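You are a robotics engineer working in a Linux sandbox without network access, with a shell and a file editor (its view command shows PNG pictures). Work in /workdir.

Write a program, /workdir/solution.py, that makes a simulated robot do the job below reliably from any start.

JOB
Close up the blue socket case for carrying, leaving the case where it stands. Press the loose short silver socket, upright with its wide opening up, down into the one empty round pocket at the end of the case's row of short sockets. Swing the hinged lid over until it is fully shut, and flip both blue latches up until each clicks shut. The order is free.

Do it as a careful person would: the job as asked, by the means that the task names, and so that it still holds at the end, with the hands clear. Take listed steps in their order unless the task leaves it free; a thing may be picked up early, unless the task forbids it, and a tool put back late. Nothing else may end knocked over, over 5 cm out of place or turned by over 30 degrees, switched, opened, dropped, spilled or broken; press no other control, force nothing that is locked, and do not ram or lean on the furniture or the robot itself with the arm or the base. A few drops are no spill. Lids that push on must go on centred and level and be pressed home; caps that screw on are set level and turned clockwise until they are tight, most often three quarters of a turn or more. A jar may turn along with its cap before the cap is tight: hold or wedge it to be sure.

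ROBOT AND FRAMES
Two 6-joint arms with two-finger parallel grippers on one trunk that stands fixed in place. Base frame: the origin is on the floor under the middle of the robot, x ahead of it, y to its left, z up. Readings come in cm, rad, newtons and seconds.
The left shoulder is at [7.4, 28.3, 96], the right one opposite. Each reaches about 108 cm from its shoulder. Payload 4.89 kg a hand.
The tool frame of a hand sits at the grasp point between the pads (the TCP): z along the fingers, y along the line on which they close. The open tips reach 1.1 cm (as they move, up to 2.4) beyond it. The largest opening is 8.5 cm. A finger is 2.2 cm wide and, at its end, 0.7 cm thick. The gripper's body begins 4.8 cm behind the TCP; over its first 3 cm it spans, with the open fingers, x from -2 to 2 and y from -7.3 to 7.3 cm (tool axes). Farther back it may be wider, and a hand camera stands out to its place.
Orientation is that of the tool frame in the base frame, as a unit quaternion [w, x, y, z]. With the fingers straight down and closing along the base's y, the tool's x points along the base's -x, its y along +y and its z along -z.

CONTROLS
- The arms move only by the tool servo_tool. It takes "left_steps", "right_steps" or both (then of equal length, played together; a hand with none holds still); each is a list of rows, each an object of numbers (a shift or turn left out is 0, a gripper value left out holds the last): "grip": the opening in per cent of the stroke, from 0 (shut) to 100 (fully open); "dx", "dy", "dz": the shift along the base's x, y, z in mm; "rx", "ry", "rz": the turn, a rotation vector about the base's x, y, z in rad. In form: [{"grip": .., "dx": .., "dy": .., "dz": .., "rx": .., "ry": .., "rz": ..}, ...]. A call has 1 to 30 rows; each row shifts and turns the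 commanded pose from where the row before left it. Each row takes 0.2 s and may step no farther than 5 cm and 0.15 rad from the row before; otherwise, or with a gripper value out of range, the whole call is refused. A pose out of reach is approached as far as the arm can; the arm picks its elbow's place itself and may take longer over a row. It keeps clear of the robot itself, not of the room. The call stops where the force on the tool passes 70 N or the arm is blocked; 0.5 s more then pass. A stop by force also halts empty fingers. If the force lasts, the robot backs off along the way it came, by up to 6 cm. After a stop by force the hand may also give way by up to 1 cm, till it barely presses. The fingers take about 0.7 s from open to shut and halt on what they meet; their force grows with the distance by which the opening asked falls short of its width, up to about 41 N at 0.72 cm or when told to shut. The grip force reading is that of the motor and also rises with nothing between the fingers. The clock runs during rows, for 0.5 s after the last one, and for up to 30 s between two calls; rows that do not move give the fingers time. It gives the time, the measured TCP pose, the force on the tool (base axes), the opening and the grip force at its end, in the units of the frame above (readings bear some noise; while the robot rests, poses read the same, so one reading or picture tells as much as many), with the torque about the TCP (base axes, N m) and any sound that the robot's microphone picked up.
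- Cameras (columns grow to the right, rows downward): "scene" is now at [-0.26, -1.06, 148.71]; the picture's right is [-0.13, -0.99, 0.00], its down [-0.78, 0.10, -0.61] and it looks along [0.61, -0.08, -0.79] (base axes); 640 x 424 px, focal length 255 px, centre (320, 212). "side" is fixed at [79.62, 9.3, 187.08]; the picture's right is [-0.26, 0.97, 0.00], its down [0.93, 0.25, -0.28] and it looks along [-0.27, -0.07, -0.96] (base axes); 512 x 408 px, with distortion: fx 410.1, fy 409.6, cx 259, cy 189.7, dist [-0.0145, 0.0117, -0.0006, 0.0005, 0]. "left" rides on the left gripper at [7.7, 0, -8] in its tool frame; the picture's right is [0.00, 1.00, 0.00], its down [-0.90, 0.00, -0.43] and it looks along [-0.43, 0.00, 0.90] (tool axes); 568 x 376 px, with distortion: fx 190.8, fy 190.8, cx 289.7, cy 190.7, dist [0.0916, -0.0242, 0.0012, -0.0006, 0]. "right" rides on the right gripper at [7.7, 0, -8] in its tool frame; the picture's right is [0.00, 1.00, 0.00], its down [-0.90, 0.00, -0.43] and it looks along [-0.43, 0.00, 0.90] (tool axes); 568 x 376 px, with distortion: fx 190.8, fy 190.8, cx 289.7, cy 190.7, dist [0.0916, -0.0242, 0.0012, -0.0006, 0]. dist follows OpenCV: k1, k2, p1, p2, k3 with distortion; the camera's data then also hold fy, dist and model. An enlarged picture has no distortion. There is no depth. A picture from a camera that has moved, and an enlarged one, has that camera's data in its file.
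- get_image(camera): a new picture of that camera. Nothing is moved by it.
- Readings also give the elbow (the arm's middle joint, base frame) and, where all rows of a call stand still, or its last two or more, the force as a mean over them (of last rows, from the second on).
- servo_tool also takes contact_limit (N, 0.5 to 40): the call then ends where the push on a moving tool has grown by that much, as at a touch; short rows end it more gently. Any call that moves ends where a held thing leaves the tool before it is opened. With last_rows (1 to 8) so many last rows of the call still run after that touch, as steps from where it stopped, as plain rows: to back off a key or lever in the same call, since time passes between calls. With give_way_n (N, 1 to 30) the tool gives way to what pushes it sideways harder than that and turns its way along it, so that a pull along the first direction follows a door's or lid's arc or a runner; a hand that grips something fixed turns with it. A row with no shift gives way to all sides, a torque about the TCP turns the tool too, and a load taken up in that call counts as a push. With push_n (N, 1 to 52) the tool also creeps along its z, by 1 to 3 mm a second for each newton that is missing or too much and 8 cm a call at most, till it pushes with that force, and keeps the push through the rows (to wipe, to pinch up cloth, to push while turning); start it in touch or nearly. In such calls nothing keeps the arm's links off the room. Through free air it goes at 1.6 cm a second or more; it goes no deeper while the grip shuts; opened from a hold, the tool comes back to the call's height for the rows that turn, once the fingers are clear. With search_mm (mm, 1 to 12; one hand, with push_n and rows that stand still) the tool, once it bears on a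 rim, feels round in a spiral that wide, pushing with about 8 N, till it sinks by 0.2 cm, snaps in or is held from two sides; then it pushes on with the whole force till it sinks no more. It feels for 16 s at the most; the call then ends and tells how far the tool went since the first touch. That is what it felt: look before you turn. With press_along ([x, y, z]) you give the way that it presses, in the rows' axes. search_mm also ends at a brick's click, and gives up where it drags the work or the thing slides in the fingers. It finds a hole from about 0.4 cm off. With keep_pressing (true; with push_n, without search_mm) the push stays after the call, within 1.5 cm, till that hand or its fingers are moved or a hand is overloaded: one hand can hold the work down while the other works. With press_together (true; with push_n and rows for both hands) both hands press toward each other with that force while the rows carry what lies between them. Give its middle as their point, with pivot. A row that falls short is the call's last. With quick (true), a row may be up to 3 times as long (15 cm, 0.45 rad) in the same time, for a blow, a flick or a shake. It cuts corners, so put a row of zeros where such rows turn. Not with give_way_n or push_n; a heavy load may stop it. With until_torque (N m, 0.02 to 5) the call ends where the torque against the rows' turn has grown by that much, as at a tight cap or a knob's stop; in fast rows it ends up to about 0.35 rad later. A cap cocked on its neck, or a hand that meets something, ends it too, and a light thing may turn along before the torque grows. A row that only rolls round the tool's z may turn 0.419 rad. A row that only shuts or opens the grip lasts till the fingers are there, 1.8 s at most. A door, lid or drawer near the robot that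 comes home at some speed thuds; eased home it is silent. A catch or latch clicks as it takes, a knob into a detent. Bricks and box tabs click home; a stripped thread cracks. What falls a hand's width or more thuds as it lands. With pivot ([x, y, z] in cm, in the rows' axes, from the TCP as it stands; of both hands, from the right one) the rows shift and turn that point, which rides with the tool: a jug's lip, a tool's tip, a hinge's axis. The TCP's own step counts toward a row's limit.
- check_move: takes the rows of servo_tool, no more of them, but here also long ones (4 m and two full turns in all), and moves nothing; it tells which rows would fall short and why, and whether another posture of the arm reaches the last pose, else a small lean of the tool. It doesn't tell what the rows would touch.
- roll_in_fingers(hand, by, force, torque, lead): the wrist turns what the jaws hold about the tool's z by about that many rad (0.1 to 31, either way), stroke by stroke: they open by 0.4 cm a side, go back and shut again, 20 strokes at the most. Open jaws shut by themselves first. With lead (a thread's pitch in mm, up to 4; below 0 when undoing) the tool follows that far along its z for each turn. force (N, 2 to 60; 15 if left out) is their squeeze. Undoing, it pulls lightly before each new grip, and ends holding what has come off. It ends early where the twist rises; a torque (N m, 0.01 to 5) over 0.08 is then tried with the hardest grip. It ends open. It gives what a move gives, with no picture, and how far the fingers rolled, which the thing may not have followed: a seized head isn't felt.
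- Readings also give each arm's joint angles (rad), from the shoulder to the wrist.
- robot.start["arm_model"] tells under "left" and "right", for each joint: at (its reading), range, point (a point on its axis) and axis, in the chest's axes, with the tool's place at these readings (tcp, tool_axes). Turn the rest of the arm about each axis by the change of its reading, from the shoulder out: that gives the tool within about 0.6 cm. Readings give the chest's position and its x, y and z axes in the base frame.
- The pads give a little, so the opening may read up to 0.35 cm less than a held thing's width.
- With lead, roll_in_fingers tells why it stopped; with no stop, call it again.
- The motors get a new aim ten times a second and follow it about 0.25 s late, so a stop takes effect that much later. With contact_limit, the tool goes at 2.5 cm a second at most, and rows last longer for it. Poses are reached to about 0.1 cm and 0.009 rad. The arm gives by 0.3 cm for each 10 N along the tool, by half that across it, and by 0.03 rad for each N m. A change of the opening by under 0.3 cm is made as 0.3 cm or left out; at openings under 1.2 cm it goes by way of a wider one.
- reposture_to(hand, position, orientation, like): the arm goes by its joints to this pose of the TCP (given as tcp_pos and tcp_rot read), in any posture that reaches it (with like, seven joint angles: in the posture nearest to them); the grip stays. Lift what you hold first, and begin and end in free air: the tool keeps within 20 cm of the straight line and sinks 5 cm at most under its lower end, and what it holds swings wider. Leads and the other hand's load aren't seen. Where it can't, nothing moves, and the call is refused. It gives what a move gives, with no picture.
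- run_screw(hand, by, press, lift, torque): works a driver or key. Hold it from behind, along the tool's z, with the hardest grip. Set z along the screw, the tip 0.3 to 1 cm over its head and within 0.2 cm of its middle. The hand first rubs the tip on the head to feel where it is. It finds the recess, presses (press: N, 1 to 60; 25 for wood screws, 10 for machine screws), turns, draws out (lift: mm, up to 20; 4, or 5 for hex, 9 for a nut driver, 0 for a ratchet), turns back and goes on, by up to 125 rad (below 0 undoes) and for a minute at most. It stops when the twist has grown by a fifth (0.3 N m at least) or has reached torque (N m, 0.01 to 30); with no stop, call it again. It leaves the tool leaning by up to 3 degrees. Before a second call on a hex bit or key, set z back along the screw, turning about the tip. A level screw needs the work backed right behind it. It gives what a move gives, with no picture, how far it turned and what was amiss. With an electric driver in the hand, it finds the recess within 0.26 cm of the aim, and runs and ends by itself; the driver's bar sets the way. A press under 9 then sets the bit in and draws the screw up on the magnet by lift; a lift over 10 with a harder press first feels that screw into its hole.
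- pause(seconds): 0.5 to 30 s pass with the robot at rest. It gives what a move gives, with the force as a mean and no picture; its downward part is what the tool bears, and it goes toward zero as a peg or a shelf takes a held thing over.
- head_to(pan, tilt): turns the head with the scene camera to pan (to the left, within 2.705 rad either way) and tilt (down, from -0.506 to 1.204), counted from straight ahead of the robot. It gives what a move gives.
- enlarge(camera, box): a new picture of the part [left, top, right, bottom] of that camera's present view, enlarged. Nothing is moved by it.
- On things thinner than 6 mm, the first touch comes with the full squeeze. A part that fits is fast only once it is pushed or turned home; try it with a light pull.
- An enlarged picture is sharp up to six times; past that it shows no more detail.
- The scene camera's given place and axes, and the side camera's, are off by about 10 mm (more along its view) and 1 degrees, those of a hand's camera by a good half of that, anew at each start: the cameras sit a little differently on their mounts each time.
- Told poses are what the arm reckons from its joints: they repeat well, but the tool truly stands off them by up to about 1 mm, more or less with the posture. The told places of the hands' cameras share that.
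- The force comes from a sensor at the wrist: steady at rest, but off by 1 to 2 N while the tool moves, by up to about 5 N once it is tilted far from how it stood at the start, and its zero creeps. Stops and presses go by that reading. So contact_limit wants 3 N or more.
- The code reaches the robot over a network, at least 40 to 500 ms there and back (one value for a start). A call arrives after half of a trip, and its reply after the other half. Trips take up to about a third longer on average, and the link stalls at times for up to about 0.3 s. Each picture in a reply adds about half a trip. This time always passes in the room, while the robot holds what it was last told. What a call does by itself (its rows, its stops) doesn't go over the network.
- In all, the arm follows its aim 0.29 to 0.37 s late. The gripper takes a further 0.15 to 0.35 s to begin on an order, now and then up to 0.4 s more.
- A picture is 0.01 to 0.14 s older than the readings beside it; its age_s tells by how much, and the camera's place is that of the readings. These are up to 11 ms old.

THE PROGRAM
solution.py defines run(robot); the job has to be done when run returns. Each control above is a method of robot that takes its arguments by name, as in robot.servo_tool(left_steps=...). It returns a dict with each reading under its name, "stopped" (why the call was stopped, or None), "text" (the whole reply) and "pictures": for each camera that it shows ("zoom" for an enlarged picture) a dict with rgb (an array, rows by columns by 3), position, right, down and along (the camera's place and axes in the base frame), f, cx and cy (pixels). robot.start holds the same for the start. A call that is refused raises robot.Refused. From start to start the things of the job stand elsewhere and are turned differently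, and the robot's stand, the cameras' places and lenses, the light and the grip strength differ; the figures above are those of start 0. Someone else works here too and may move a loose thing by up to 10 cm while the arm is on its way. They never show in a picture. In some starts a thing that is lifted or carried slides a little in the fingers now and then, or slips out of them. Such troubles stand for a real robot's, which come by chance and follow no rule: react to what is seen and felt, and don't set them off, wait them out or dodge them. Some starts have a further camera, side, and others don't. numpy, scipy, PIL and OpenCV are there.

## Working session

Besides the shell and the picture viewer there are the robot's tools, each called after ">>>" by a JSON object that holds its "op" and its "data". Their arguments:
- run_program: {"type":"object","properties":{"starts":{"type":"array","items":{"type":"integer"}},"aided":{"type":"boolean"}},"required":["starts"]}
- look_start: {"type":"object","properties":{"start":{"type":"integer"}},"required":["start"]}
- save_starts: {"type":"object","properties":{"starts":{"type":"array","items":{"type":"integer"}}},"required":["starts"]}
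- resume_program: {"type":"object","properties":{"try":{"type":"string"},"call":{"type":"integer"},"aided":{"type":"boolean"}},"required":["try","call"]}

Start 0 reads:
time_s: 0.0
left_tcp_pos: [45.64, 32.6, 127.81]
left_tcp_rot: [0.0, 0.0, 1.0, 0.0]
left_contact_force: [0.0, 0.0, 0.0]
left_wrist_torque: [0.0, 0.0, 0.0]
left_opening: 8.51
left_finger_force: 0.1
left_joint angles: [-0.101, -0.19, 0.0, 1.388, 1.197, 1.571, -0.101]
left_elbow: [-1.88, 40.49, 137.7]
right_tcp_pos: [36.73, -12.48, 128.37]
right_tcp_rot: [0.0, 0.0, 1.0, 0.0]
right_contact_force: [0.0, 0.0, 0.0]
right_wrist_torque: [0.0, 0.0, 0.0]
right_opening: 8.51
right_finger_force: 0.1
right_joint angles: [0.445, -0.14, 0.0, 1.332, 1.192, 1.571, 0.445]
right_elbow: [0.29, -43.9, 138.11]
chest position: [-0.01, 0.01, 96.0]
chest axes: [[1.0, -0.0002, 0.0], [0.0002, 1.0, 0.0], [0.0, 0.0, 1.0]]
head pan, tilt: [-0.127, 0.913]
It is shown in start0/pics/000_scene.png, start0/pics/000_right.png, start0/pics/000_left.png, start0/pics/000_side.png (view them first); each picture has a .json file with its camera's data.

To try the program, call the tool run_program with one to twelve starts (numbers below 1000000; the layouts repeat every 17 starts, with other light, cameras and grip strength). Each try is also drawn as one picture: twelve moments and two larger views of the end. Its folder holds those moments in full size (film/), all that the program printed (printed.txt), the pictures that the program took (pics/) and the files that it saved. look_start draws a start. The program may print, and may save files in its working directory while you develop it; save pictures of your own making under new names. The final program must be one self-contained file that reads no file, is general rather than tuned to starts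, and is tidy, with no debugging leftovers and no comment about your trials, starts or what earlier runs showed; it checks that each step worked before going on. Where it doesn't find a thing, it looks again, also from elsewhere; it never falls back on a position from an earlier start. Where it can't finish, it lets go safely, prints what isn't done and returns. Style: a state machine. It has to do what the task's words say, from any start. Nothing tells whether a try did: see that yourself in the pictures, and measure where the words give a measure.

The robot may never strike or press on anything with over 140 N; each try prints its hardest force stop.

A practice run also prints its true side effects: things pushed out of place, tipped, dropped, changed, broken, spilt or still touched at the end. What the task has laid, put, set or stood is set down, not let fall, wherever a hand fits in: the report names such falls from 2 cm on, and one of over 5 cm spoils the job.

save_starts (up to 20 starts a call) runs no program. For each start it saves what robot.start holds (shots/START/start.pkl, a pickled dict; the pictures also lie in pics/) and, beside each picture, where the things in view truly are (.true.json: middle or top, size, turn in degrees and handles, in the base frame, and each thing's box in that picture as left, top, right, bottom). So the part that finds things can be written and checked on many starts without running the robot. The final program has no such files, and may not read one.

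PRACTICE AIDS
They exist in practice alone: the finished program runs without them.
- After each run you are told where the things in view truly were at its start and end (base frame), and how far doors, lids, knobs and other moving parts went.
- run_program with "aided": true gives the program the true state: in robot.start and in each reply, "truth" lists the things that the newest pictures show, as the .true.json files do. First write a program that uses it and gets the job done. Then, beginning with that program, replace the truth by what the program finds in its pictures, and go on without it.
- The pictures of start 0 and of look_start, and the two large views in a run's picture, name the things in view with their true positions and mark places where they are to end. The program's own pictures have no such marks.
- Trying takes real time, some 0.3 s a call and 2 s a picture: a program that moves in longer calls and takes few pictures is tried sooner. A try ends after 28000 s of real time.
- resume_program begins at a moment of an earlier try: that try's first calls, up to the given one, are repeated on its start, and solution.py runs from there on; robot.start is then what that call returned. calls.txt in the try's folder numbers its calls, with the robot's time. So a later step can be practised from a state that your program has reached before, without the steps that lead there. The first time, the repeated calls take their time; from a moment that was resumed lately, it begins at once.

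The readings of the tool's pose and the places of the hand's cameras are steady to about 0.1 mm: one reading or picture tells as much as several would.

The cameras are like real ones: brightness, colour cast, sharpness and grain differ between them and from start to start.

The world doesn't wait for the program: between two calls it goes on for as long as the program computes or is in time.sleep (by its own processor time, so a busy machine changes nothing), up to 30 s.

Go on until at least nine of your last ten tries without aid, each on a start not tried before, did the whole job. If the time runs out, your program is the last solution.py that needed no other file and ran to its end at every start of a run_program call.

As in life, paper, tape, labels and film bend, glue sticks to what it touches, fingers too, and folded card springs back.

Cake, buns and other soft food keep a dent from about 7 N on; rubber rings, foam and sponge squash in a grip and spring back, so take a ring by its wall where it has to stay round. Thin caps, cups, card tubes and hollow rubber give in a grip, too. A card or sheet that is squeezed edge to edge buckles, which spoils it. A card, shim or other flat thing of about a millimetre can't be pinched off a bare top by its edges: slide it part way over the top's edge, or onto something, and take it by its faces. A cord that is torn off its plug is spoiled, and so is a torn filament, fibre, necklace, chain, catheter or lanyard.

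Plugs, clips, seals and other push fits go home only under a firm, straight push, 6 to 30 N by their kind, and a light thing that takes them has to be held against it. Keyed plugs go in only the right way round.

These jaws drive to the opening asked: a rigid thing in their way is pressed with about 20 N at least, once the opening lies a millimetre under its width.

```bash
cd /workdir; ls -laR . | head -50; cat start0/pics/*.json; nproc; free -g; python3 -c "import cv2, scipy, numpy; print(cv2.__version__, scipy.__version__, numpy.__version__)"; pip list 2>/dev/null
```

```text
.:
total 16
drwxr-xr-x  4 agent agent 4096 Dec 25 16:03 .
drwxr-xr-x 22 root  root  4096 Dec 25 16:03 ..
drwxr-xr-x  2 agent agent 4096 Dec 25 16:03 pics
drwxr-xr-x  3 agent agent 4096 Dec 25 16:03 start0

./pics:
total 8
drwxr-xr-x 2 agent agent 4096 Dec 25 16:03 .
drwxr-xr-x 4 agent agent 4096 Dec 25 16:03 ..

./start0:
total 12
drwxr-xr-x 3 agent agent 4096 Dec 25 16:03 .
drwxr-xr-x 4 agent agent 4096 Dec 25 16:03 ..
drwxr-xr-x 2 agent agent 4096 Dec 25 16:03 pics

./start0/pics:
total 1256
drwxr-xr-x 2 agent agent   4096 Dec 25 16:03 .
drwxr-xr-x 3 agent agent   4096 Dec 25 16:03 ..
-rw-r--r-- 1 agent agent    274 Jan  1  1970 000_left.json
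-rw-r--r-- 1 agent agent 288363 Jan  1  1970 000_left.png
-rw-r--r-- 1 agent agent    271 Jan  1  1970 000_right.json
-rw-r--r-- 1 agent agent 273617 Jan  1  1970 000_right.png
-rw-r--r-- 1 agent agent    196 Jan  1  1970 000_scene.json
-rw-r--r-- 1 agent agent 388695 Jan  1  1970 000_scene.png
-rw-r--r-- 1 agent agent    273 Jan  1  1970 000_side.json
-rw-r--r-- 1 agent agent 306180 Jan  1  1970 000_side.png
{"position": [37.97, 32.56, 135.87], "right": [-0.0001, 1.0, -0.0001], "down": [0.9024, 0.0001, 0.4309], "along": [0.4309, -0.0001, -0.9024], "f": 190.8, "cx": 289.7, "cy": 190.7, "fy": 190.8, "dist": [0.0916, -0.0242, 0.0012, -0.0006, 0], "model": "radial", "age_s": 0.036}{"position": [29.02, -12.49, 136.44], "right": [-0.0, 1.0, 0.0002], "down": [0.9025, -0.0001, 0.4307], "along": [0.4307, 0.0001, -0.9025], "f": 190.8, "cx": 289.7, "cy": 190.7, "fy": 190.8, "dist": [0.0916, -0.0242, 0.0012, -0.0006, 0], "model": "radial", "age_s": 0.019}{"position": [-0.26, -1.06, 148.71], "right": [-0.1266, -0.992, 0.0], "down": [-0.7847, 0.1001, -0.6117], "along": [0.6068, -0.0774, -0.7911], "f": 254.7, "cx": 320.0, "cy": 212.0, "age_s": 0.019}{"position": [79.62, 9.3, 187.08], "right": [-0.2619, 0.9651, 0.0], "down": [0.9266, 0.2515, -0.2797], "along": [-0.2699, -0.0733, -0.9601], "f": 410.1, "cx": 259.0, "cy": 189.7, "fy": 409.6, "dist": [-0.0145, 0.0117, -0.0006, 0.0005, 0], "model": "radial", "age_s": 0.074}2
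               total        used        free      shared  buff/cache   available
Mem:               3           0           3           0           0           3
Swap:              0           0           0
4.12.0 1.16.1 2.3.5
```

View /workdir/start0/pics/000_scene.png

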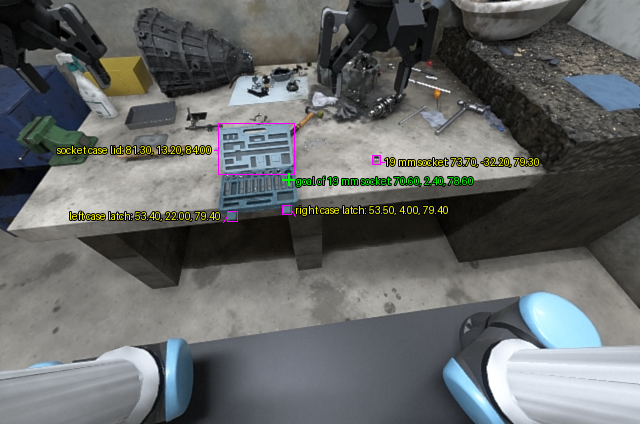

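View /workdir/start0/pics/000_right.png

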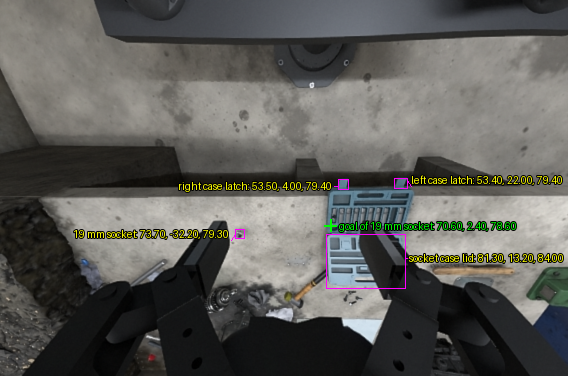

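View /workdir/start0/pics/000_left.png

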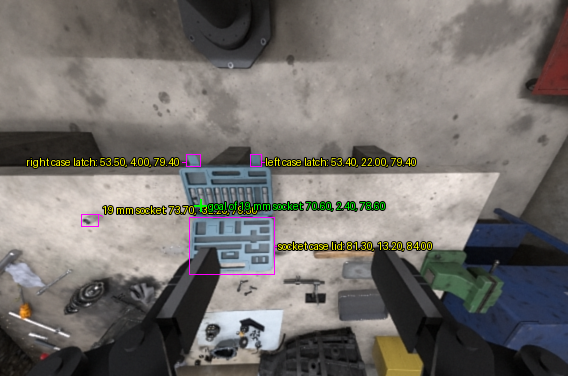

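View /workdir/start0/pics/000_side.png

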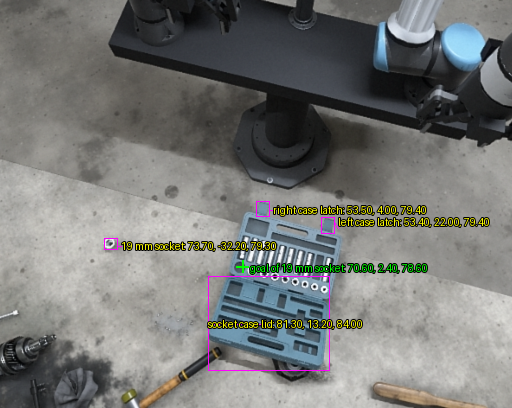

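>>> {"op": "save_starts", "data": {"starts": [0,1,2,3,4,5,6,7,8,9,10,11,12,13,14,15,16]}}

```text
shots/0: start.pkl, pics/000_scene.true.json, pics/000_right.true.json, pics/000_left.true.json, pics/000_side.true.json
shots/1: start.pkl, pics/000_scene.true.json, pics/000_right.true.json, pics/000_left.true.json, pics/000_side.true.json
shots/2: start.pkl, pics/000_scene.true.json, pics/000_right.true.json, pics/000_left.true.json, pics/000_side.true.json
shots/3: start.pkl, pics/000_scene.true.json, pics/000_right.true.json, pics/000_left.true.json, pics/000_side.true.json
shots/4: start.pkl, pics/000_scene.true.json, pics/000_right.true.json, pics/000_left.true.json, pics/000_side.true.json
shots/5: start.pkl, pics/000_scene.true.json, pics/000_right.true.json, pics/000_left.true.json, pics/000_side.true.json
shots/6: start.pkl, pics/000_scene.true.json, pics/000_right.true.json, pics/000_left.true.json, pics/000_side.true.json
shots/7: start.pkl, pics/000_scene.true.json, pics/000_right.true.json, pics/000_left.true.json, pics/000_side.true.json
shots/8: start.pkl, pics/000_scene.true.json, pics/000_right.true.json, pics/000_left.true.json, pics/000_side.true.json
shots/9: start.pkl, pics/000_scene.true.json, pics/000_right.true.json, pics/000_left.true.json, pics/000_side.true.json
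shots/10: start.pkl, pics/000_scene.true.json, pics/000_right.true.json, pics/000_left.true.json, pics/000_side.true.json
shots/11: start.pkl, pics/000_scene.true.json, pics/000_right.true.json, pics/000_left.true.json, pics/000_side.true.json
shots/12: start.pkl, pics/000_scene.true.json, pics/000_right.true.json, pics/000_left.true.json, pics/000_side.true.json
shots/13: start.pkl, pics/000_scene.true.json, pics/000_right.true.json, pics/000_left.true.json, pics/000_side.true.json
shots/14: start.pkl, pics/000_scene.true.json, pics/000_right.true.json, pics/000_left.true.json, pics/000_side.true.json
shots/15: start.pkl, pics/000_scene.true.json, pics/000_right.true.json, pics/000_left.true.json, pics/000_side.true.json
shots/16: start.pkl, pics/000_scene.true.json, pics/000_right.true.json, pics/000_left.true.json, pics/000_side.true.json
```

```bash
cd /workdir; ls shots/0 shots/0/pics; cat shots/0/pics/000_scene.true.json; echo; python3 -c "
import pickle
s=pickle.load(open('shots/0/start.pkl','rb'))
for k,v in s.items():
    if k=='pictures':
        for c,p in v.items(): print(c,{a:(b if a!='rgb' else b.shape) for a,b in p.items()})
    else: print(k,repr(v))
"
```

```text
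shots/0:
pics
start.pkl

shots/0/pics:
000_left.json
000_left.png
000_left.true.json
000_right.json
000_right.png
000_right.true.json
000_scene.json
000_scene.png
000_scene.true.json
000_side.json
000_side.png
000_side.true.json
{"time_s": 0.0, "things": [{"name": "19 mm socket", "centre": [73.7, -32.2, 79.3], "size": [2.7, 2.7, 2.6], "yaw": -90.0, "tilt": 0, "foot_top_z": [78.0, 80.6], "box": [372, 155, 380, 164]}, {"name": "19 mm socket pocket", "top": [70.6, 2.4, 78.6], "size": [2.9, 2.9], "yaw": -47.0}, {"name": "socket case lid", "centre": [81.3, 13.2, 84.0], "handles": [[87.9, 13.4, 88.4]], "moves": "turns", "axis": [-0.01, 1.0, 0.0], "pivot": [72.9, 13.2, 80.8], "now": 147.7, "shut_open": [0.0, 181.0], "box": [218, 123, 294, 174]}, {"name": "left case latch", "centre": [53.4, 22.0, 79.4], "handles": [[52.2, 22.0, 79.5]], "moves": "turns", "axis": [0.01, -1.0, 0.0], "pivot": [55.2, 22.0, 79.2], "now": 80.8, "shut_open": [0.0, 85.0], "box": [227, 211, 237, 221]}, {"name": "right case latch", "centre": [53.5, 4.0, 79.4], "handles": [[52.4, 4.0, 79.5]], "moves": "turns", "axis": [0.01, -1.0, 0.0], "pivot": [55.4, 4.0, 79.2], "now": 80.8, "shut_open": [0.0, 85.0], "box": [282, 205, 291, 214]}]}
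stopped None
text 'time_s: 0.0\nleft_tcp_pos: [45.64, 32.6, 127.81]\nleft_tcp_rot: [0.0, 0.0, 1.0, 0.0]\nleft_contact_force: [0.0, 0.0, 0.0]\nleft_wrist_torque: [0.0, 0.0, 0.0]\nleft_opening: 8.51\nleft_finger_force: 0.1\nleft_joint angles: [-0.101, -0.19, 0.0, 1.388, 1.197, 1.571, -0.101]\nleft_elbow: [-1.88, 40.49, 137.7]\nright_tcp_pos: [36.73, -12.48, 128.37]\nright_tcp_rot: [0.0, 0.0, 1.0, 0.0]\nright_contact_force: [0.0, 0.0, 0.0]\nright_wrist_torque: [0.0, 0.0, 0.0]\nright_opening: 8.51\nright_finger_force: 0.1\nright_joint angles: [0.445, -0.14, 0.0, 1.332, 1.192, 1.571, 0.445]\nright_elbow: [0.29, -43.9, 138.11]\nchest position: [-0.01, 0.01, 96.0]\nchest axes: [[1.0, -0.0002, 0.0], [0.0002, 1.0, 0.0], [0.0, 0.0, 1.0]]\nhead pan, tilt: [-0.127, 0.913]'
time_s 0.0
left_tcp_pos [45.64, 32.6, 127.81]
left_tcp_rot [0.0, 0.0, 1.0, 0.0]
left_contact_force [0.0, 0.0, 0.0]
left_wrist_torque [0.0, 0.0, 0.0]
left_opening 8.51
left_finger_force 0.1
left_joint angles [-0.101, -0.19, 0.0, 1.388, 1.197, 1.571, -0.101]
left_elbow [-1.88, 40.49, 137.7]
right_tcp_pos [36.73, -12.48, 128.37]
right_tcp_rot [0.0, 0.0, 1.0, 0.0]
right_contact_force [0.0, 0.0, 0.0]
right_wrist_torque [0.0, 0.0, 0.0]
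right_opening 8.51
right_finger_force 0.1
right_joint angles [0.445, -0.14, 0.0, 1.332, 1.192, 1.571, 0.445]
right_elbow [0.29, -43.9, 138.11]
chest position [-0.01, 0.01, 96.0]
chest axes [[1.0, -0.0002, 0.0], [0.0002, 1.0, 0.0], [0.0, 0.0, 1.0]]
head pan, tilt [-0.127, 0.913]
scene {'position': array([ -0.26,  -1.06, 148.71]), 'right': array([-0.1266, -0.992 ,  0.    ]), 'down': array([-0.7847,  0.1001, -0.6117]), 'along': array([ 0.6068, -0.0774, -0.7911]), 'f': 254.7, 'cx': 320.0, 'cy': 212.0, 'age_s': 0.019, 'rgb': (424, 640, 3)}
right {'position': array([ 29.02, -12.49, 136.44]), 'right': array([-0.e+00,  1.e+00,  2.e-04]), 'down': array([ 9.025e-01, -1.000e-04,  4.307e-01]), 'along': array([ 4.307e-01,  1.000e-04, -9.025e-01]), 'f': 190.8, 'cx': 289.7, 'cy': 190.7, 'fy': 190.8, 'dist': array([ 0.0916, -0.0242,  0.0012, -0.0006,  0.    ]), 'model': 'radial', 'age_s': 0.019, 'rgb': (376, 568, 3)}
left {'position': array([ 37.97,  32.56, 135.87]), 'right': array([-1.e-04,  1.e+00, -1.e-04]), 'down': array([9.024e-01, 1.000e-04, 4.309e-01]), 'along': array([ 4.309e-01, -1.000e-04, -9.024e-01]), 'f': 190.8, 'cx': 289.7, 'cy': 190.7, 'fy': 190.8, 'dist': array([ 0.0916, -0.0242,  0.0012, -0.0006,  0.    ]), 'model': 'radial', 'age_s': 0.036, 'rgb': (376, 568, 3)}
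side {'position': array([ 79.62,   9.3 , 187.08]), 'right': array([-0.2619,  0.9651,  0.    ]), 'down': array([ 0.9266,  0.2515, -0.2797]), 'along': array([-0.2699, -0.0733, -0.9601]), 'f': 410.1, 'cx': 259.0, 'cy': 189.7, 'fy': 409.6, 'dist': array([-0.0145,  0.0117, -0.0006,  0.0005,  0.    ]), 'model': 'radial', 'age_s': 0.074, 'rgb': (408, 512, 3)}
arm_model {'left': {'at': [-0.10175, -0.18972, 0.0, 1.38754, 1.19747, 1.57062, -0.1021], 'range': [[-2.96706, 2.96706], [-1.65806, 1.95477], [0.0, 0.0], [0.03491, 2.86234], [-1.15192, 4.76475], [-2.96706, 2.96706], [-3.05433, 3.05433]], 'point': [[6.0, 42.0, 0.0], [7.4, 28.27, 0.0], [7.4, 28.27, 0.0], [-1.9, 40.49, 41.74], [34.41, 44.2, 56.02], [35.7, 31.57, 56.02], [45.65, 32.58, 46.02]], 'axis': [[0.0, 0.0, -1.0], [-0.1017, 0.9948, 0.0], [0.0, 0.0, 0.0], [-0.1017, 0.9948, 0.0], [0.1017, -0.9948, 0.0], [0.9948, 0.1017, -0.0003], [0.0003, 0.0002, 1.0]], 'slides': [False, False, False, False, False, False, False], 'tcp': [45.64, 32.58, 31.81], 'tool_axes': [[-1.0, 0.0002, 0.0003], [0.0002, 1.0, -0.0002], [-0.0003, -0.0002, -1.0]]}, 'right': {'at': [0.44541, -0.14032, 0.0, 1.33221, 1.19154, 1.57062, 0.44558], 'range': [[-2.96706, 2.96706], [-1.65806, 1.95477], [0.0, 0.0], [0.03491, 2.86234], [-1.15192, 4.76475], [-2.96706, 2.96706], [-3.05433, 3.05433]], 'point': [[6.0, -42.0, 0.0], [0.06, -29.55, 0.0], [0.06, -29.55, 0.0], [0.33, -43.93, 42.08], [33.2, -28.24, 56.58], [27.73, -16.78, 56.58], [36.75, -12.47, 46.58]], 'axis': [[0.0, 0.0, 1.0], [-0.4308, 0.9024, 0.0], [0.0, 0.0, 0.0], [-0.4308, 0.9024, 0.0], [0.4308, -0.9024, 0.0], [-0.9024, -0.4308, 0.0003], [-0.0003, 0.0001, -1.0]], 'slides': [False, False, False, False, False, False, False], 'tcp': [36.74, -12.47, 32.38], 'tool_axes': [[-1.0, 0.0002, 0.0003], [0.0002, 1.0,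 0.0001], [-0.0003, 0.0001, -1.0]]}}
```

```bash
cd /workdir; cat > summ.py <<'E'
import pickle,json,glob,numpy as np
from PIL import Image
for i in range(17):
    s=pickle.load(open(f'shots/{i}/start.pkl','rb'))
    th={}
    for f in glob.glob(f'shots/{i}/pics/*.true.json'):
        for t in json.load(open(f))['things']: th[t['name']]=t
    print(i,list(s['pictures']),s['left_tcp_pos'],s['right_tcp_pos'],s['chest position'],s['head pan, tilt'],s['pictures']['scene']['position'],s['pictures']['scene']['f'],s['pictures']['left']['f'],s['pictures']['left']['rgb'].shape)
    for n,t in th.items():
        print('    ',{k:v for k,v in t.items() if k not in('box','moves')})
ims=[Image.open(f'shots/{i}/pics/000_scene.png') for i in range(17)]
for k in range(3):
    W=Image.new('RGB',(640*2,424*3))
    for j,im in enumerate(ims[k*6:k*6+6]): W.paste(im,((j%2)*640,(j//2)*424))
    W.save(f'pics/m{k}.png')
E
python3 summ.py
```

```text
0 ['scene', 'right', 'left', 'side'] [45.64, 32.6, 127.81] [36.73, -12.48, 128.37] [-0.01, 0.01, 96.0] [-0.127, 0.913] [ -0.26  -1.06 148.71] 254.7 190.8 (376, 568, 3)
     {'name': '19 mm socket', 'centre': [73.7, -32.2, 79.3], 'size': [2.7, 2.7, 2.6], 'yaw': -90.0, 'tilt': 0, 'foot_top_z': [78.0, 80.6]}
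     {'name': '19 mm socket pocket', 'top': [70.6, 2.4, 78.6], 'size': [2.9, 2.9], 'yaw': -47.0}
     {'name': 'socket case lid', 'centre': [81.3, 13.2, 84.0], 'handles': [[87.9, 13.4, 88.4]], 'axis': [-0.01, 1.0, 0.0], 'pivot': [72.9, 13.2, 80.8], 'now': 147.7, 'shut_open': [0.0, 181.0]}
     {'name': 'left case latch', 'centre': [53.4, 22.0, 79.4], 'handles': [[52.2, 22.0, 79.5]], 'axis': [0.01, -1.0, 0.0], 'pivot': [55.2, 22.0, 79.2], 'now': 80.8, 'shut_open': [0.0, 85.0]}
     {'name': 'right case latch', 'centre': [53.5, 4.0, 79.4], 'handles': [[52.4, 4.0, 79.5]], 'axis': [0.01, -1.0, 0.0], 'pivot': [55.4, 4.0, 79.2], 'now': 80.8, 'shut_open': [0.0, 85.0]}
1 ['scene', 'right', 'left', 'side'] [47.36, 30.06, 119.17] [46.39, -10.42, 119.02] [0.0, 0.01, 95.99] [0.033, 0.71] [  0.99   0.32 150.54] 291.9 190.8 (376, 568, 3)
     {'name': '19 mm socket', 'centre': [93.7, -13.6, 79.3], 'size': [2.7, 2.7, 2.6], 'yaw': 174.0, 'tilt': 0, 'foot_top_z': [78.0, 80.6]}
     {'name': '19 mm socket pocket', 'top': [80.6, 2.4, 78.6], 'size': [2.9, 2.9], 'yaw': -47.0}
     {'name': 'socket case lid', 'centre': [91.3, 13.2, 84.0], 'handles': [[97.9, 13.4, 88.4]], 'axis': [-0.01, 1.0, 0.0], 'pivot': [82.9, 13.3, 80.8], 'now': 147.7, 'shut_open': [0.0, 181.0]}
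     {'name': 'left case latch', 'centre': [63.4, 22.0, 79.4], 'handles': [[62.2, 22.0, 79.5]], 'axis': [0.01, -1.0, 0.0], 'pivot': [65.2, 22.1, 79.2], 'now': 80.8, 'shut_open': [0.0, 85.0]}
     {'name': 'right case latch', 'centre': [63.5, 4.0, 79.4], 'handles': [[62.4, 4.0, 79.5]], 'axis': [0.01, -1.0, 0.0], 'pivot': [65.4, 4.1, 79.2], 'now': 80.8, 'shut_open': [0.0, 85.0]}
2 ['scene', 'right', 'left', 'side'] [42.76, 20.56, 125.24] [45.8, -12.2, 122.98] [-0.01, 0.0, 96.01] [-0.047, 0.792] [  0.54  -0.42 149.77] 291.9 190.8 (376, 568, 3)
     {'name': '19 mm socket', 'centre': [86.1, -18.3, 79.3], 'size': [2.7, 2.7, 2.6], 'yaw': -153.0, 'tilt': 0, 'foot_top_z': [78.0, 80.6]}
     {'name': '19 mm socket pocket', 'top': [75.6, 2.4, 78.6], 'size': [2.9, 2.9], 'yaw': -47.0}
     {'name': 'socket case lid', 'centre': [86.3, 13.2, 84.0], 'handles': [[92.9, 13.4, 88.4]], 'axis': [-0.01, 1.0, 0.0], 'pivot': [77.9, 13.2, 80.8], 'now': 147.7, 'shut_open': [0.0, 181.0]}
     {'name': 'left case latch', 'centre': [58.4, 22.0, 79.4], 'handles': [[57.2, 22.0, 79.5]], 'axis': [0.01, -1.0, 0.0], 'pivot': [60.2, 22.0, 79.2], 'now': 80.8, 'shut_open': [0.0, 85.0]}
     {'name': 'right case latch', 'centre': [58.5, 4.0, 79.4], 'handles': [[57.4, 4.0, 79.5]], 'axis': [0.01, -1.0, 0.0], 'pivot': [60.4, 4.0, 79.2], 'now': 80.8, 'shut_open': [0.0, 85.0]}
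3 ['scene', 'right', 'left', 'side'] [49.56, 26.26, 123.75] [37.79, -8.56, 123.06] [0.01, -0.0, 95.99] [0.26, 0.712] [  0.67   2.47 150.53] 251.3 190.8 (376, 568, 3)
     {'name': '19 mm socket', 'centre': [75.0, -21.4, 79.3], 'size': [2.7, 2.7, 2.6], 'yaw': -3.0, 'tilt': 0, 'foot_top_z': [78.0, 80.6]}
     {'name': '19 mm socket pocket', 'top': [70.6, 2.4, 78.6], 'size': [2.9, 2.9], 'yaw': -47.0}
     {'name': 'socket case lid', 'centre': [81.3, 13.2, 84.0], 'handles': [[87.9, 13.4, 88.4]], 'axis': [-0.01, 1.0, 0.0], 'pivot': [72.9, 13.2, 80.8], 'now': 147.7, 'shut_open': [0.0, 181.0]}
     {'name': 'left case latch', 'centre': [53.4, 22.0, 79.4], 'handles': [[52.2, 22.0, 79.5]], 'axis': [0.01, -1.0, 0.0], 'pivot': [55.2, 22.0, 79.2], 'now': 80.8, 'shut_open': [0.0, 85.0]}
     {'name': 'right case latch', 'centre': [53.5, 4.0, 79.4], 'handles': [[52.4, 4.0, 79.5]], 'axis': [0.01, -1.0, 0.0], 'pivot': [55.4, 4.0, 79.2], 'now': 80.8, 'shut_open': [0.0, 85.0]}
4 ['scene', 'right', 'left', 'side'] [45.62, 32.54, 124.42] [44.83, -15.52, 124.61] [0.0, 0.01, 96.0] [-0.138, 0.663] [  1.13  -1.35 151.01] 249.2 190.8 (376, 568, 3)
     {'name': '19 mm socket', 'centre': [83.7, -17.1, 79.3], 'size': [2.7, 2.7, 2.6], 'yaw': -103.0, 'tilt': 0, 'foot_top_z': [78.0, 80.6]}
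     {'name': '19 mm socket pocket', 'top': [80.6, 2.4, 78.6], 'size': [2.9, 2.9], 'yaw': -47.0}
     {'name': 'socket case lid', 'centre': [91.3, 13.2, 84.0], 'handles': [[97.9, 13.4, 88.4]], 'axis': [-0.01, 1.0, 0.0], 'pivot': [82.9, 13.2, 80.8], 'now': 147.7, 'shut_open': [0.0, 181.0]}
     {'name': 'left case latch', 'centre': [63.4, 22.0, 79.4], 'handles': [[62.2, 22.0, 79.5]], 'axis': [0.01, -1.0, 0.0], 'pivot': [65.2, 22.0, 79.2], 'now': 80.8, 'shut_open': [0.0, 85.0]}
     {'name': 'right case latch', 'centre': [63.5, 4.0, 79.4], 'handles': [[62.4, 4.0, 79.5]], 'axis': [0.01, -1.0, 0.0], 'pivot': [65.4, 4.0, 79.2], 'now': 80.8, 'shut_open': [0.0, 85.0]}
5 ['scene', 'right', 'left', 'side'] [48.78, 27.57, 125.54] [44.75, -15.79, 122.85] [0.0, -0.01, 96.0] [0.0, 0.782] [  0.62  -0.   149.87] 246.1 190.8 (376, 568, 3)
     {'name': '19 mm socket', 'centre': [80.9, -20.5, 79.3], 'size': [2.7, 2.7, 2.6], 'yaw': -25.0, 'tilt': 0, 'foot_top_z': [78.0, 80.6]}
     {'name': '19 mm socket pocket', 'top': [75.6, -2.6, 78.6], 'size': [2.9, 2.9], 'yaw': -47.0}
     {'name': 'socket case lid', 'centre': [86.3, 8.2, 84.0], 'handles': [[92.9, 8.4, 88.4]], 'axis': [-0.01, 1.0, 0.0], 'pivot': [77.9, 8.3, 80.8], 'now': 147.7, 'shut_open': [0.0, 181.0]}
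     {'name': 'left case latch', 'centre': [58.4, 17.0, 79.4], 'handles': [[57.2, 17.0, 79.5]], 'axis': [0.01, -1.0, 0.0], 'pivot': [60.2, 17.1, 79.2], 'now': 80.8, 'shut_open': [0.0, 85.0]}
     {'name': 'right case latch', 'centre': [58.5, -1.0, 79.4], 'handles': [[57.4, -1.0, 79.5]], 'axis': [0.01, -1.0, 0.0], 'pivot': [60.4, -0.9, 79.2], 'now': 80.8, 'shut_open': [0.0, 85.0]}
6 ['scene', 'right', 'left', 'side'] [49.01, 27.1, 121.39] [51.31, -22.6, 122.11] [0.03, 0.03, 96.0] [-0.023, 0.59] [  1.52  -0.24 151.74] 329.5 190.8 (376, 568, 3)
     {'name': '19 mm socket', 'centre': [75.0, -16.8, 79.3], 'size': [2.7, 2.7, 2.6], 'yaw': -142.0, 'tilt': 0, 'foot_top_z': [78.0, 80.6]}
     {'name': '19 mm socket pocket', 'top': [75.6, -2.6, 78.6], 'size': [2.9, 2.9], 'yaw': -47.0}
     {'name': 'socket case lid', 'centre': [86.3, 8.2, 84.0], 'handles': [[92.9, 8.4, 88.4]], 'axis': [-0.01, 1.0, 0.0], 'pivot': [77.9, 8.2, 80.8], 'now': 147.7, 'shut_open': [0.0, 181.0]}
     {'name': 'left case latch', 'centre': [58.4, 17.0, 79.4], 'handles': [[57.2, 17.0, 79.5]], 'axis': [0.01, -1.0, 0.0], 'pivot': [60.2, 17.0, 79.2], 'now': 80.8, 'shut_open': [0.0, 85.0]}
     {'name': 'right case latch', 'centre': [58.5, -1.0, 79.4], 'handles': [[57.4, -1.0, 79.5]], 'axis': [0.01, -1.0, 0.0], 'pivot': [60.4, -1.0, 79.2], 'now': 80.8, 'shut_open': [0.0, 85.0]}
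7 ['scene', 'right', 'left', 'side'] [41.56, 22.81, 126.53] [38.24, -6.63, 127.1] [-0.0, -0.01, 95.99] [-0.117, 0.852] [ 1.4000e-01 -1.0300e+00  1.4923e+02] 266.9 190.8 (376, 568, 3)
     {'name': '19 mm socket', 'centre': [77.4, -11.2, 79.3], 'size': [2.7, 2.7, 2.6], 'yaw': -171.0, 'tilt': 0, 'foot_top_z': [78.0, 80.6]}
     {'name': '19 mm socket pocket', 'top': [75.6, 2.4, 78.6], 'size': [2.9, 2.9], 'yaw': -47.0}
     {'name': 'socket case lid', 'centre': [86.3, 13.2, 84.0], 'handles': [[92.9, 13.4, 88.4]], 'axis': [-0.01, 1.0, 0.0], 'pivot': [77.9, 13.2, 80.8], 'now': 147.7, 'shut_open': [0.0, 181.0]}
     {'name': 'left case latch', 'centre': [58.4, 22.0, 79.4], 'handles': [[57.2, 22.0, 79.5]], 'axis': [0.01, -1.0, 0.0], 'pivot': [60.2, 22.0, 79.2], 'now': 80.8, 'shut_open': [0.0, 85.0]}
     {'name': 'right case latch', 'centre': [58.5, 4.0, 79.4], 'handles': [[57.4, 4.0, 79.5]], 'axis': [0.01, -1.0, 0.0], 'pivot': [60.4, 4.0, 79.2], 'now': 80.8, 'shut_open': [0.0, 85.0]}
8 ['scene', 'right', 'left', 'side'] [48.9, 27.33, 119.77] [38.45, -5.35, 128.39] [-0.0, 0.01, 95.99] [-0.122, 0.677] [  1.08  -1.18 150.85] 244.9 190.8 (376, 568, 3)
     {'name': '19 mm socket', 'centre': [75.4, -29.7, 79.3], 'size': [2.7, 2.7, 2.6], 'yaw': -172.0, 'tilt': 0, 'foot_top_z': [78.0, 80.6]}
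     {'name': '19 mm socket pocket', 'top': [75.6, 7.4, 78.6], 'size': [2.9, 2.9], 'yaw': -47.0}
     {'name': 'socket case lid', 'centre': [86.3, 18.2, 84.0], 'handles': [[92.9, 18.4, 88.4]], 'axis': [-0.01, 1.0, 0.0], 'pivot': [77.9, 18.2, 80.8], 'now': 147.7, 'shut_open': [0.0, 181.0]}
     {'name': 'left case latch', 'centre': [58.4, 27.0, 79.4], 'handles': [[57.2, 27.0, 79.5]], 'axis': [0.01, -1.0, 0.0], 'pivot': [60.2, 27.0, 79.2], 'now': 80.8, 'shut_open': [0.0, 85.0]}
     {'name': 'right case latch', 'centre': [58.5, 9.0, 79.4], 'handles': [[57.4, 9.0, 79.5]], 'axis': [0.01, -1.0, 0.0], 'pivot': [60.4, 9.0, 79.2], 'now': 80.8, 'shut_open': [0.0, 85.0]}
9 ['scene', 'right', 'left', 'side'] [36.33, 13.65, 126.1] [44.46, -16.55, 125.56] [0.0, -0.01, 96.01] [-0.086, 0.881] [-2.0000e-02 -7.3000e-01  1.4898e+02] 321.8 190.8 (376, 568, 3)
     {'name': '19 mm socket', 'centre': [72.7, -33.3, 79.3], 'size': [2.7, 2.7, 2.6], 'yaw': -167.0, 'tilt': 0, 'foot_top_z': [78.0, 80.6]}
     {'name': '19 mm socket pocket', 'top': [70.6, -2.6, 78.6], 'size': [2.9, 2.9], 'yaw': -47.0}
     {'name': 'socket case lid', 'centre': [81.3, 8.2, 84.0], 'handles': [[87.9, 8.4, 88.4]], 'axis': [-0.01, 1.0, 0.0], 'pivot': [72.9, 8.2, 80.8], 'now': 147.7, 'shut_open': [0.0, 181.0]}
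     {'name': 'left case latch', 'centre': [53.4, 17.0, 79.4], 'handles': [[52.2, 17.0, 79.5]], 'axis': [0.01, -1.0, 0.0], 'pivot': [55.2, 17.0, 79.2], 'now': 80.8, 'shut_open': [0.0, 85.0]}
     {'name': 'right case latch', 'centre': [53.5, -1.0, 79.4], 'handles': [[52.4, -1.0, 79.5]], 'axis': [0.01, -1.0, 0.0], 'pivot': [55.4, -1.0, 79.2], 'now': 80.8, 'shut_open': [0.0, 85.0]}
10 ['scene', 'right', 'left', 'side'] [51.74, 21.53, 119.26] [53.49, -16.81, 118.06] [0.01, 0.01, 95.99] [0.091, 0.613] [  1.4    0.9  151.49] 266.3 190.8 (376, 568, 3)
     {'name': '19 mm socket', 'centre': [93.0, -34.0, 79.3], 'size': [2.7, 2.7, 2.6], 'yaw': -83.0, 'tilt': 0, 'foot_top_z': [78.0, 80.6]}
     {'name': '19 mm socket pocket', 'top': [75.6, -2.6, 78.6], 'size': [2.9, 2.9], 'yaw': -47.0}
     {'name': 'socket case lid', 'centre': [86.3, 8.2, 84.0], 'handles': [[92.9, 8.4, 88.4]], 'axis': [-0.01, 1.0, 0.0], 'pivot': [77.9, 8.2, 80.8], 'now': 147.7, 'shut_open': [0.0, 181.0]}
     {'name': 'left case latch', 'centre': [58.4, 17.0, 79.4], 'handles': [[57.2, 17.0, 79.5]], 'axis': [0.01, -1.0, 0.0], 'pivot': [60.2, 17.0, 79.2], 'now': 80.8, 'shut_open': [0.0, 85.0]}
     {'name': 'right case latch', 'centre': [58.5, -1.0, 79.4], 'handles': [[57.4, -1.0, 79.5]], 'axis': [0.01, -1.0, 0.0], 'pivot': [60.4, -1.0, 79.2], 'now': 80.8, 'shut_open': [0.0, 85.0]}
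     {'name': '8 mm deep socket', 'centre': [70.4, 19.2, 79.6], 'size': [1.8, 1.8, 6.0], 'yaw': -89.0, 'tilt': 90, 'foot_top_z': [78.5, 80.7]}
     {'name': 'universal joint', 'centre': [70.4, -2.9, 79.6], 'size': [1.8, 1.8, 5.6], 'yaw': -89.0, 'tilt': 90, 'foot_top_z': [78.6, 80.7]}
     {'name': '9 mm deep socket', 'centre': [70.4, 14.3, 79.6], 'size': [1.8, 1.8, 6.0], 'yaw': -90.0, 'tilt': 90, 'foot_top_z': [78.5, 80.7]}
     {'name': '15 mm deep socket', 'centre': [70.5, -0.5, 79.8], 'size': [2.0, 2.0, 6.0], 'yaw': -89.0, 'tilt': 90, 'foot_top_z': [78.8, 80.8]}
     {'name': '10 mm deep socket', 'centre': [70.4, 11.7, 79.6], 'size': [1.8, 1.8, 6.0], 'yaw': -90.0, 'tilt': 90, 'foot_top_z': [78.5, 80.7]}
11 ['scene', 'right', 'left', 'side'] [49.95, 25.41, 123.36] [45.45, -13.53, 121.08] [0.0, 0.0, 96.0] [-0.079, 0.887] [-4.0000e-02 -6.7000e-01  1.4894e+02] 303.2 190.8 (376, 568, 3)
     {'name': '19 mm socket', 'centre': [78.4, -9.8, 79.3], 'size': [2.7, 2.7, 2.6], 'yaw': 109.0, 'tilt': 0, 'foot_top_z': [78.0, 80.6]}
     {'name': '19 mm socket pocket', 'top': [70.6, 2.4, 78.6], 'size': [2.9, 2.9], 'yaw': -47.0}
     {'name': 'socket case lid', 'centre': [81.3, 13.2, 84.0], 'handles': [[87.9, 13.4, 88.4]], 'axis': [-0.01, 1.0, 0.0], 'pivot': [72.9, 13.3, 80.8], 'now': 147.7, 'shut_open': [0.0, 181.0]}
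     {'name': 'left case latch', 'centre': [53.4, 22.0, 79.4], 'handles': [[52.2, 22.0, 79.5]], 'axis': [0.01, -1.0, 0.0], 'pivot': [55.2, 22.1, 79.2], 'now': 80.8, 'shut_open': [0.0, 85.0]}
     {'name': 'right case latch', 'centre': [53.5, 4.0, 79.4], 'handles': [[52.4, 4.0, 79.5]], 'axis': [0.01, -1.0, 0.0], 'pivot': [55.4, 4.1, 79.2], 'now': 80.8, 'shut_open': [0.0, 85.0]}
12 ['scene', 'right', 'left', 'side'] [54.98, 38.27, 117.98] [45.3, -13.92, 122.58] [0.01, 0.01, 95.99] [-0.051, 0.815] [  0.42  -0.46 149.56] 266.5 190.8 (376, 568, 3)
     {'name': '19 mm socket', 'centre': [76.8, -18.6, 79.3], 'size': [2.7, 2.7, 2.6], 'yaw': -53.0, 'tilt': 0, 'foot_top_z': [78.0, 80.6]}
     {'name': '19 mm socket pocket', 'top': [75.6, 2.4, 78.6], 'size': [2.9, 2.9], 'yaw': -47.0}
     {'name': 'socket case lid', 'centre': [86.3, 13.2, 84.0], 'handles': [[92.9, 13.4, 88.4]], 'axis': [-0.01, 1.0, 0.0], 'pivot': [77.9, 13.2, 80.8], 'now': 147.7, 'shut_open': [0.0, 181.0]}
     {'name': 'left case latch', 'centre': [58.4, 22.0, 79.4], 'handles': [[57.2, 22.0, 79.5]], 'axis': [0.01, -1.0, 0.0], 'pivot': [60.2, 22.0, 79.2], 'now': 80.8, 'shut_open': [0.0, 85.0]}
     {'name': 'right case latch', 'centre': [58.5, 4.0, 79.4], 'handles': [[57.4, 4.0, 79.5]], 'axis': [0.01, -1.0, 0.0], 'pivot': [60.4, 4.0, 79.2], 'now': 80.8, 'shut_open': [0.0, 85.0]}
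     {'name': '8 mm deep socket', 'centre': [70.4, 24.2, 79.6], 'size': [1.8, 1.8, 6.0], 'yaw': -89.0, 'tilt': 90, 'foot_top_z': [78.5, 80.7]}
13 ['scene', 'right', 'left', 'side'] [58.08, 44.92, 119.48] [37.5, -9.97, 125.98] [-0.0, -0.01, 96.02] [0.159, 0.656] [  1.13   1.56 151.07] 252.1 190.8 (376, 568, 3)
     {'name': '19 mm socket', 'centre': [95.7, -17.4, 79.3], 'size': [2.7, 2.7, 2.6], 'yaw': 143.0, 'tilt': 0, 'foot_top_z': [78.0, 80.6]}
     {'name': '19 mm socket pocket', 'top': [75.6, 7.4, 78.6], 'size': [2.9, 2.9], 'yaw': -47.0}
     {'name': 'socket case lid', 'centre': [86.3, 18.2, 84.0], 'handles': [[92.9, 18.4, 88.4]], 'axis': [-0.01, 1.0, 0.0], 'pivot': [77.9, 18.3, 80.8], 'now': 147.7, 'shut_open': [0.0, 181.0]}
     {'name': 'left case latch', 'centre': [58.4, 27.0, 79.4], 'handles': [[57.2, 27.0, 79.5]], 'axis': [0.01, -1.0, 0.0], 'pivot': [60.2, 27.1, 79.2], 'now': 80.8, 'shut_open': [0.0, 85.0]}
     {'name': 'right case latch', 'centre': [58.5, 9.0, 79.4], 'handles': [[57.4, 9.0, 79.5]], 'axis': [0.01, -1.0, 0.0], 'pivot': [60.4, 9.1, 79.2], 'now': 80.8, 'shut_open': [0.0, 85.0]}
     {'name': '8 mm deep socket', 'centre': [70.4, 29.3, 79.6], 'size': [1.8, 1.8, 6.0], 'yaw': -89.0, 'tilt': 90, 'foot_top_z': [78.5, 80.7]}
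14 ['scene', 'right', 'left', 'side'] [44.97, 33.51, 128.31] [44.63, -16.12, 120.52] [0.02, 0.0, 95.97] [-0.049, 0.834] [  0.3   -0.43 149.4 ] 254.9 190.8 (376, 568, 3)
     {'name': '19 mm socket', 'centre': [87.6, -20.8, 79.3], 'size': [2.7, 2.7, 2.6], 'yaw': -5.0, 'tilt': 0, 'foot_top_z': [78.0, 80.6]}
     {'name': '19 mm socket pocket', 'top': [70.6, 2.4, 78.6], 'size': [2.9, 2.9], 'yaw': -47.0}
     {'name': 'socket case lid', 'centre': [81.3, 13.2, 84.0], 'handles': [[87.9, 13.4, 88.4]], 'axis': [-0.01, 1.0, 0.0], 'pivot': [72.9, 13.3, 80.8], 'now': 147.7, 'shut_open': [0.0, 181.0]}
     {'name': 'left case latch', 'centre': [53.4, 22.0, 79.4], 'handles': [[52.2, 22.0, 79.5]], 'axis': [0.01, -1.0, 0.0], 'pivot': [55.2, 22.1, 79.2], 'now': 80.8, 'shut_open': [0.0, 85.0]}
     {'name': 'right case latch', 'centre': [53.5, 4.0, 79.4], 'handles': [[52.4, 4.0, 79.5]], 'axis': [0.01, -1.0, 0.0], 'pivot': [55.4, 4.1, 79.2], 'now': 80.8, 'shut_open': [0.0, 85.0]}
15 ['scene', 'right', 'left', 'side'] [42.41, 21.27, 124.94] [36.96, -11.82, 127.95] [-0.01, -0.01, 96.0] [0.066, 0.752] [  0.76   0.62 150.14] 306.5 190.8 (376, 568, 3)
     {'name': '19 mm socket', 'centre': [70.5, -29.0, 79.3], 'size': [2.7, 2.7, 2.6], 'yaw': -112.0, 'tilt': 0, 'foot_top_z': [78.0, 80.6]}
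     {'name': '19 mm socket pocket', 'top': [70.6, 2.4, 78.6], 'size': [2.9, 2.9], 'yaw': -47.0}
     {'name': 'socket case lid', 'centre': [81.3, 13.2, 84.0], 'handles': [[87.9, 13.4, 88.4]], 'axis': [-0.01, 1.0, 0.0], 'pivot': [72.9, 13.2, 80.8], 'now': 147.7, 'shut_open': [0.0, 181.0]}
     {'name': 'left case latch', 'centre': [53.4, 22.0, 79.4], 'handles': [[52.2, 22.0, 79.5]], 'axis': [0.01, -1.0, 0.0], 'pivot': [55.2, 22.0, 79.2], 'now': 80.8, 'shut_open': [0.0, 85.0]}
     {'name': 'right case latch', 'centre': [53.5, 4.0, 79.4], 'handles': [[52.4, 4.0, 79.5]], 'axis': [0.01, -1.0, 0.0], 'pivot': [55.4, 4.0, 79.2], 'now': 80.8, 'shut_open': [0.0, 85.0]}
16 ['scene', 'right', 'left', 'side'] [56.23, 37.22, 120.19] [37.87, -8.47, 125.91] [0.0, -0.01, 95.98] [0.072, 0.653] [  1.25   0.7  151.11] 259.6 190.8 (376, 568, 3)
     {'name': '19 mm socket', 'centre': [90.4, -12.1, 79.3], 'size': [2.7, 2.7, 2.6], 'yaw': -77.0, 'tilt': 0, 'foot_top_z': [78.0, 80.6]}
     {'name': '19 mm socket pocket', 'top': [80.6, 7.4, 78.6], 'size': [2.9, 2.9], 'yaw': -47.0}
     {'name': 'socket case lid', 'centre': [91.3, 18.2, 84.0], 'handles': [[97.9, 18.4, 88.4]], 'axis': [-0.01, 1.0, 0.0], 'pivot': [82.9, 18.3, 80.8], 'now': 147.7, 'shut_open': [0.0, 181.0]}
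     {'name': 'left case latch', 'centre': [63.4, 27.0, 79.4], 'handles': [[62.2, 27.0, 79.5]], 'axis': [0.01, -1.0, 0.0], 'pivot': [65.2, 27.1, 79.2], 'now': 80.8, 'shut_open': [0.0, 85.0]}
     {'name': 'right case latch', 'centre': [63.5, 9.0, 79.4], 'handles': [[62.4, 9.0, 79.5]], 'axis': [0.01, -1.0, 0.0], 'pivot': [65.4, 9.1, 79.2], 'now': 80.8, 'shut_open': [0.0, 85.0]}
```

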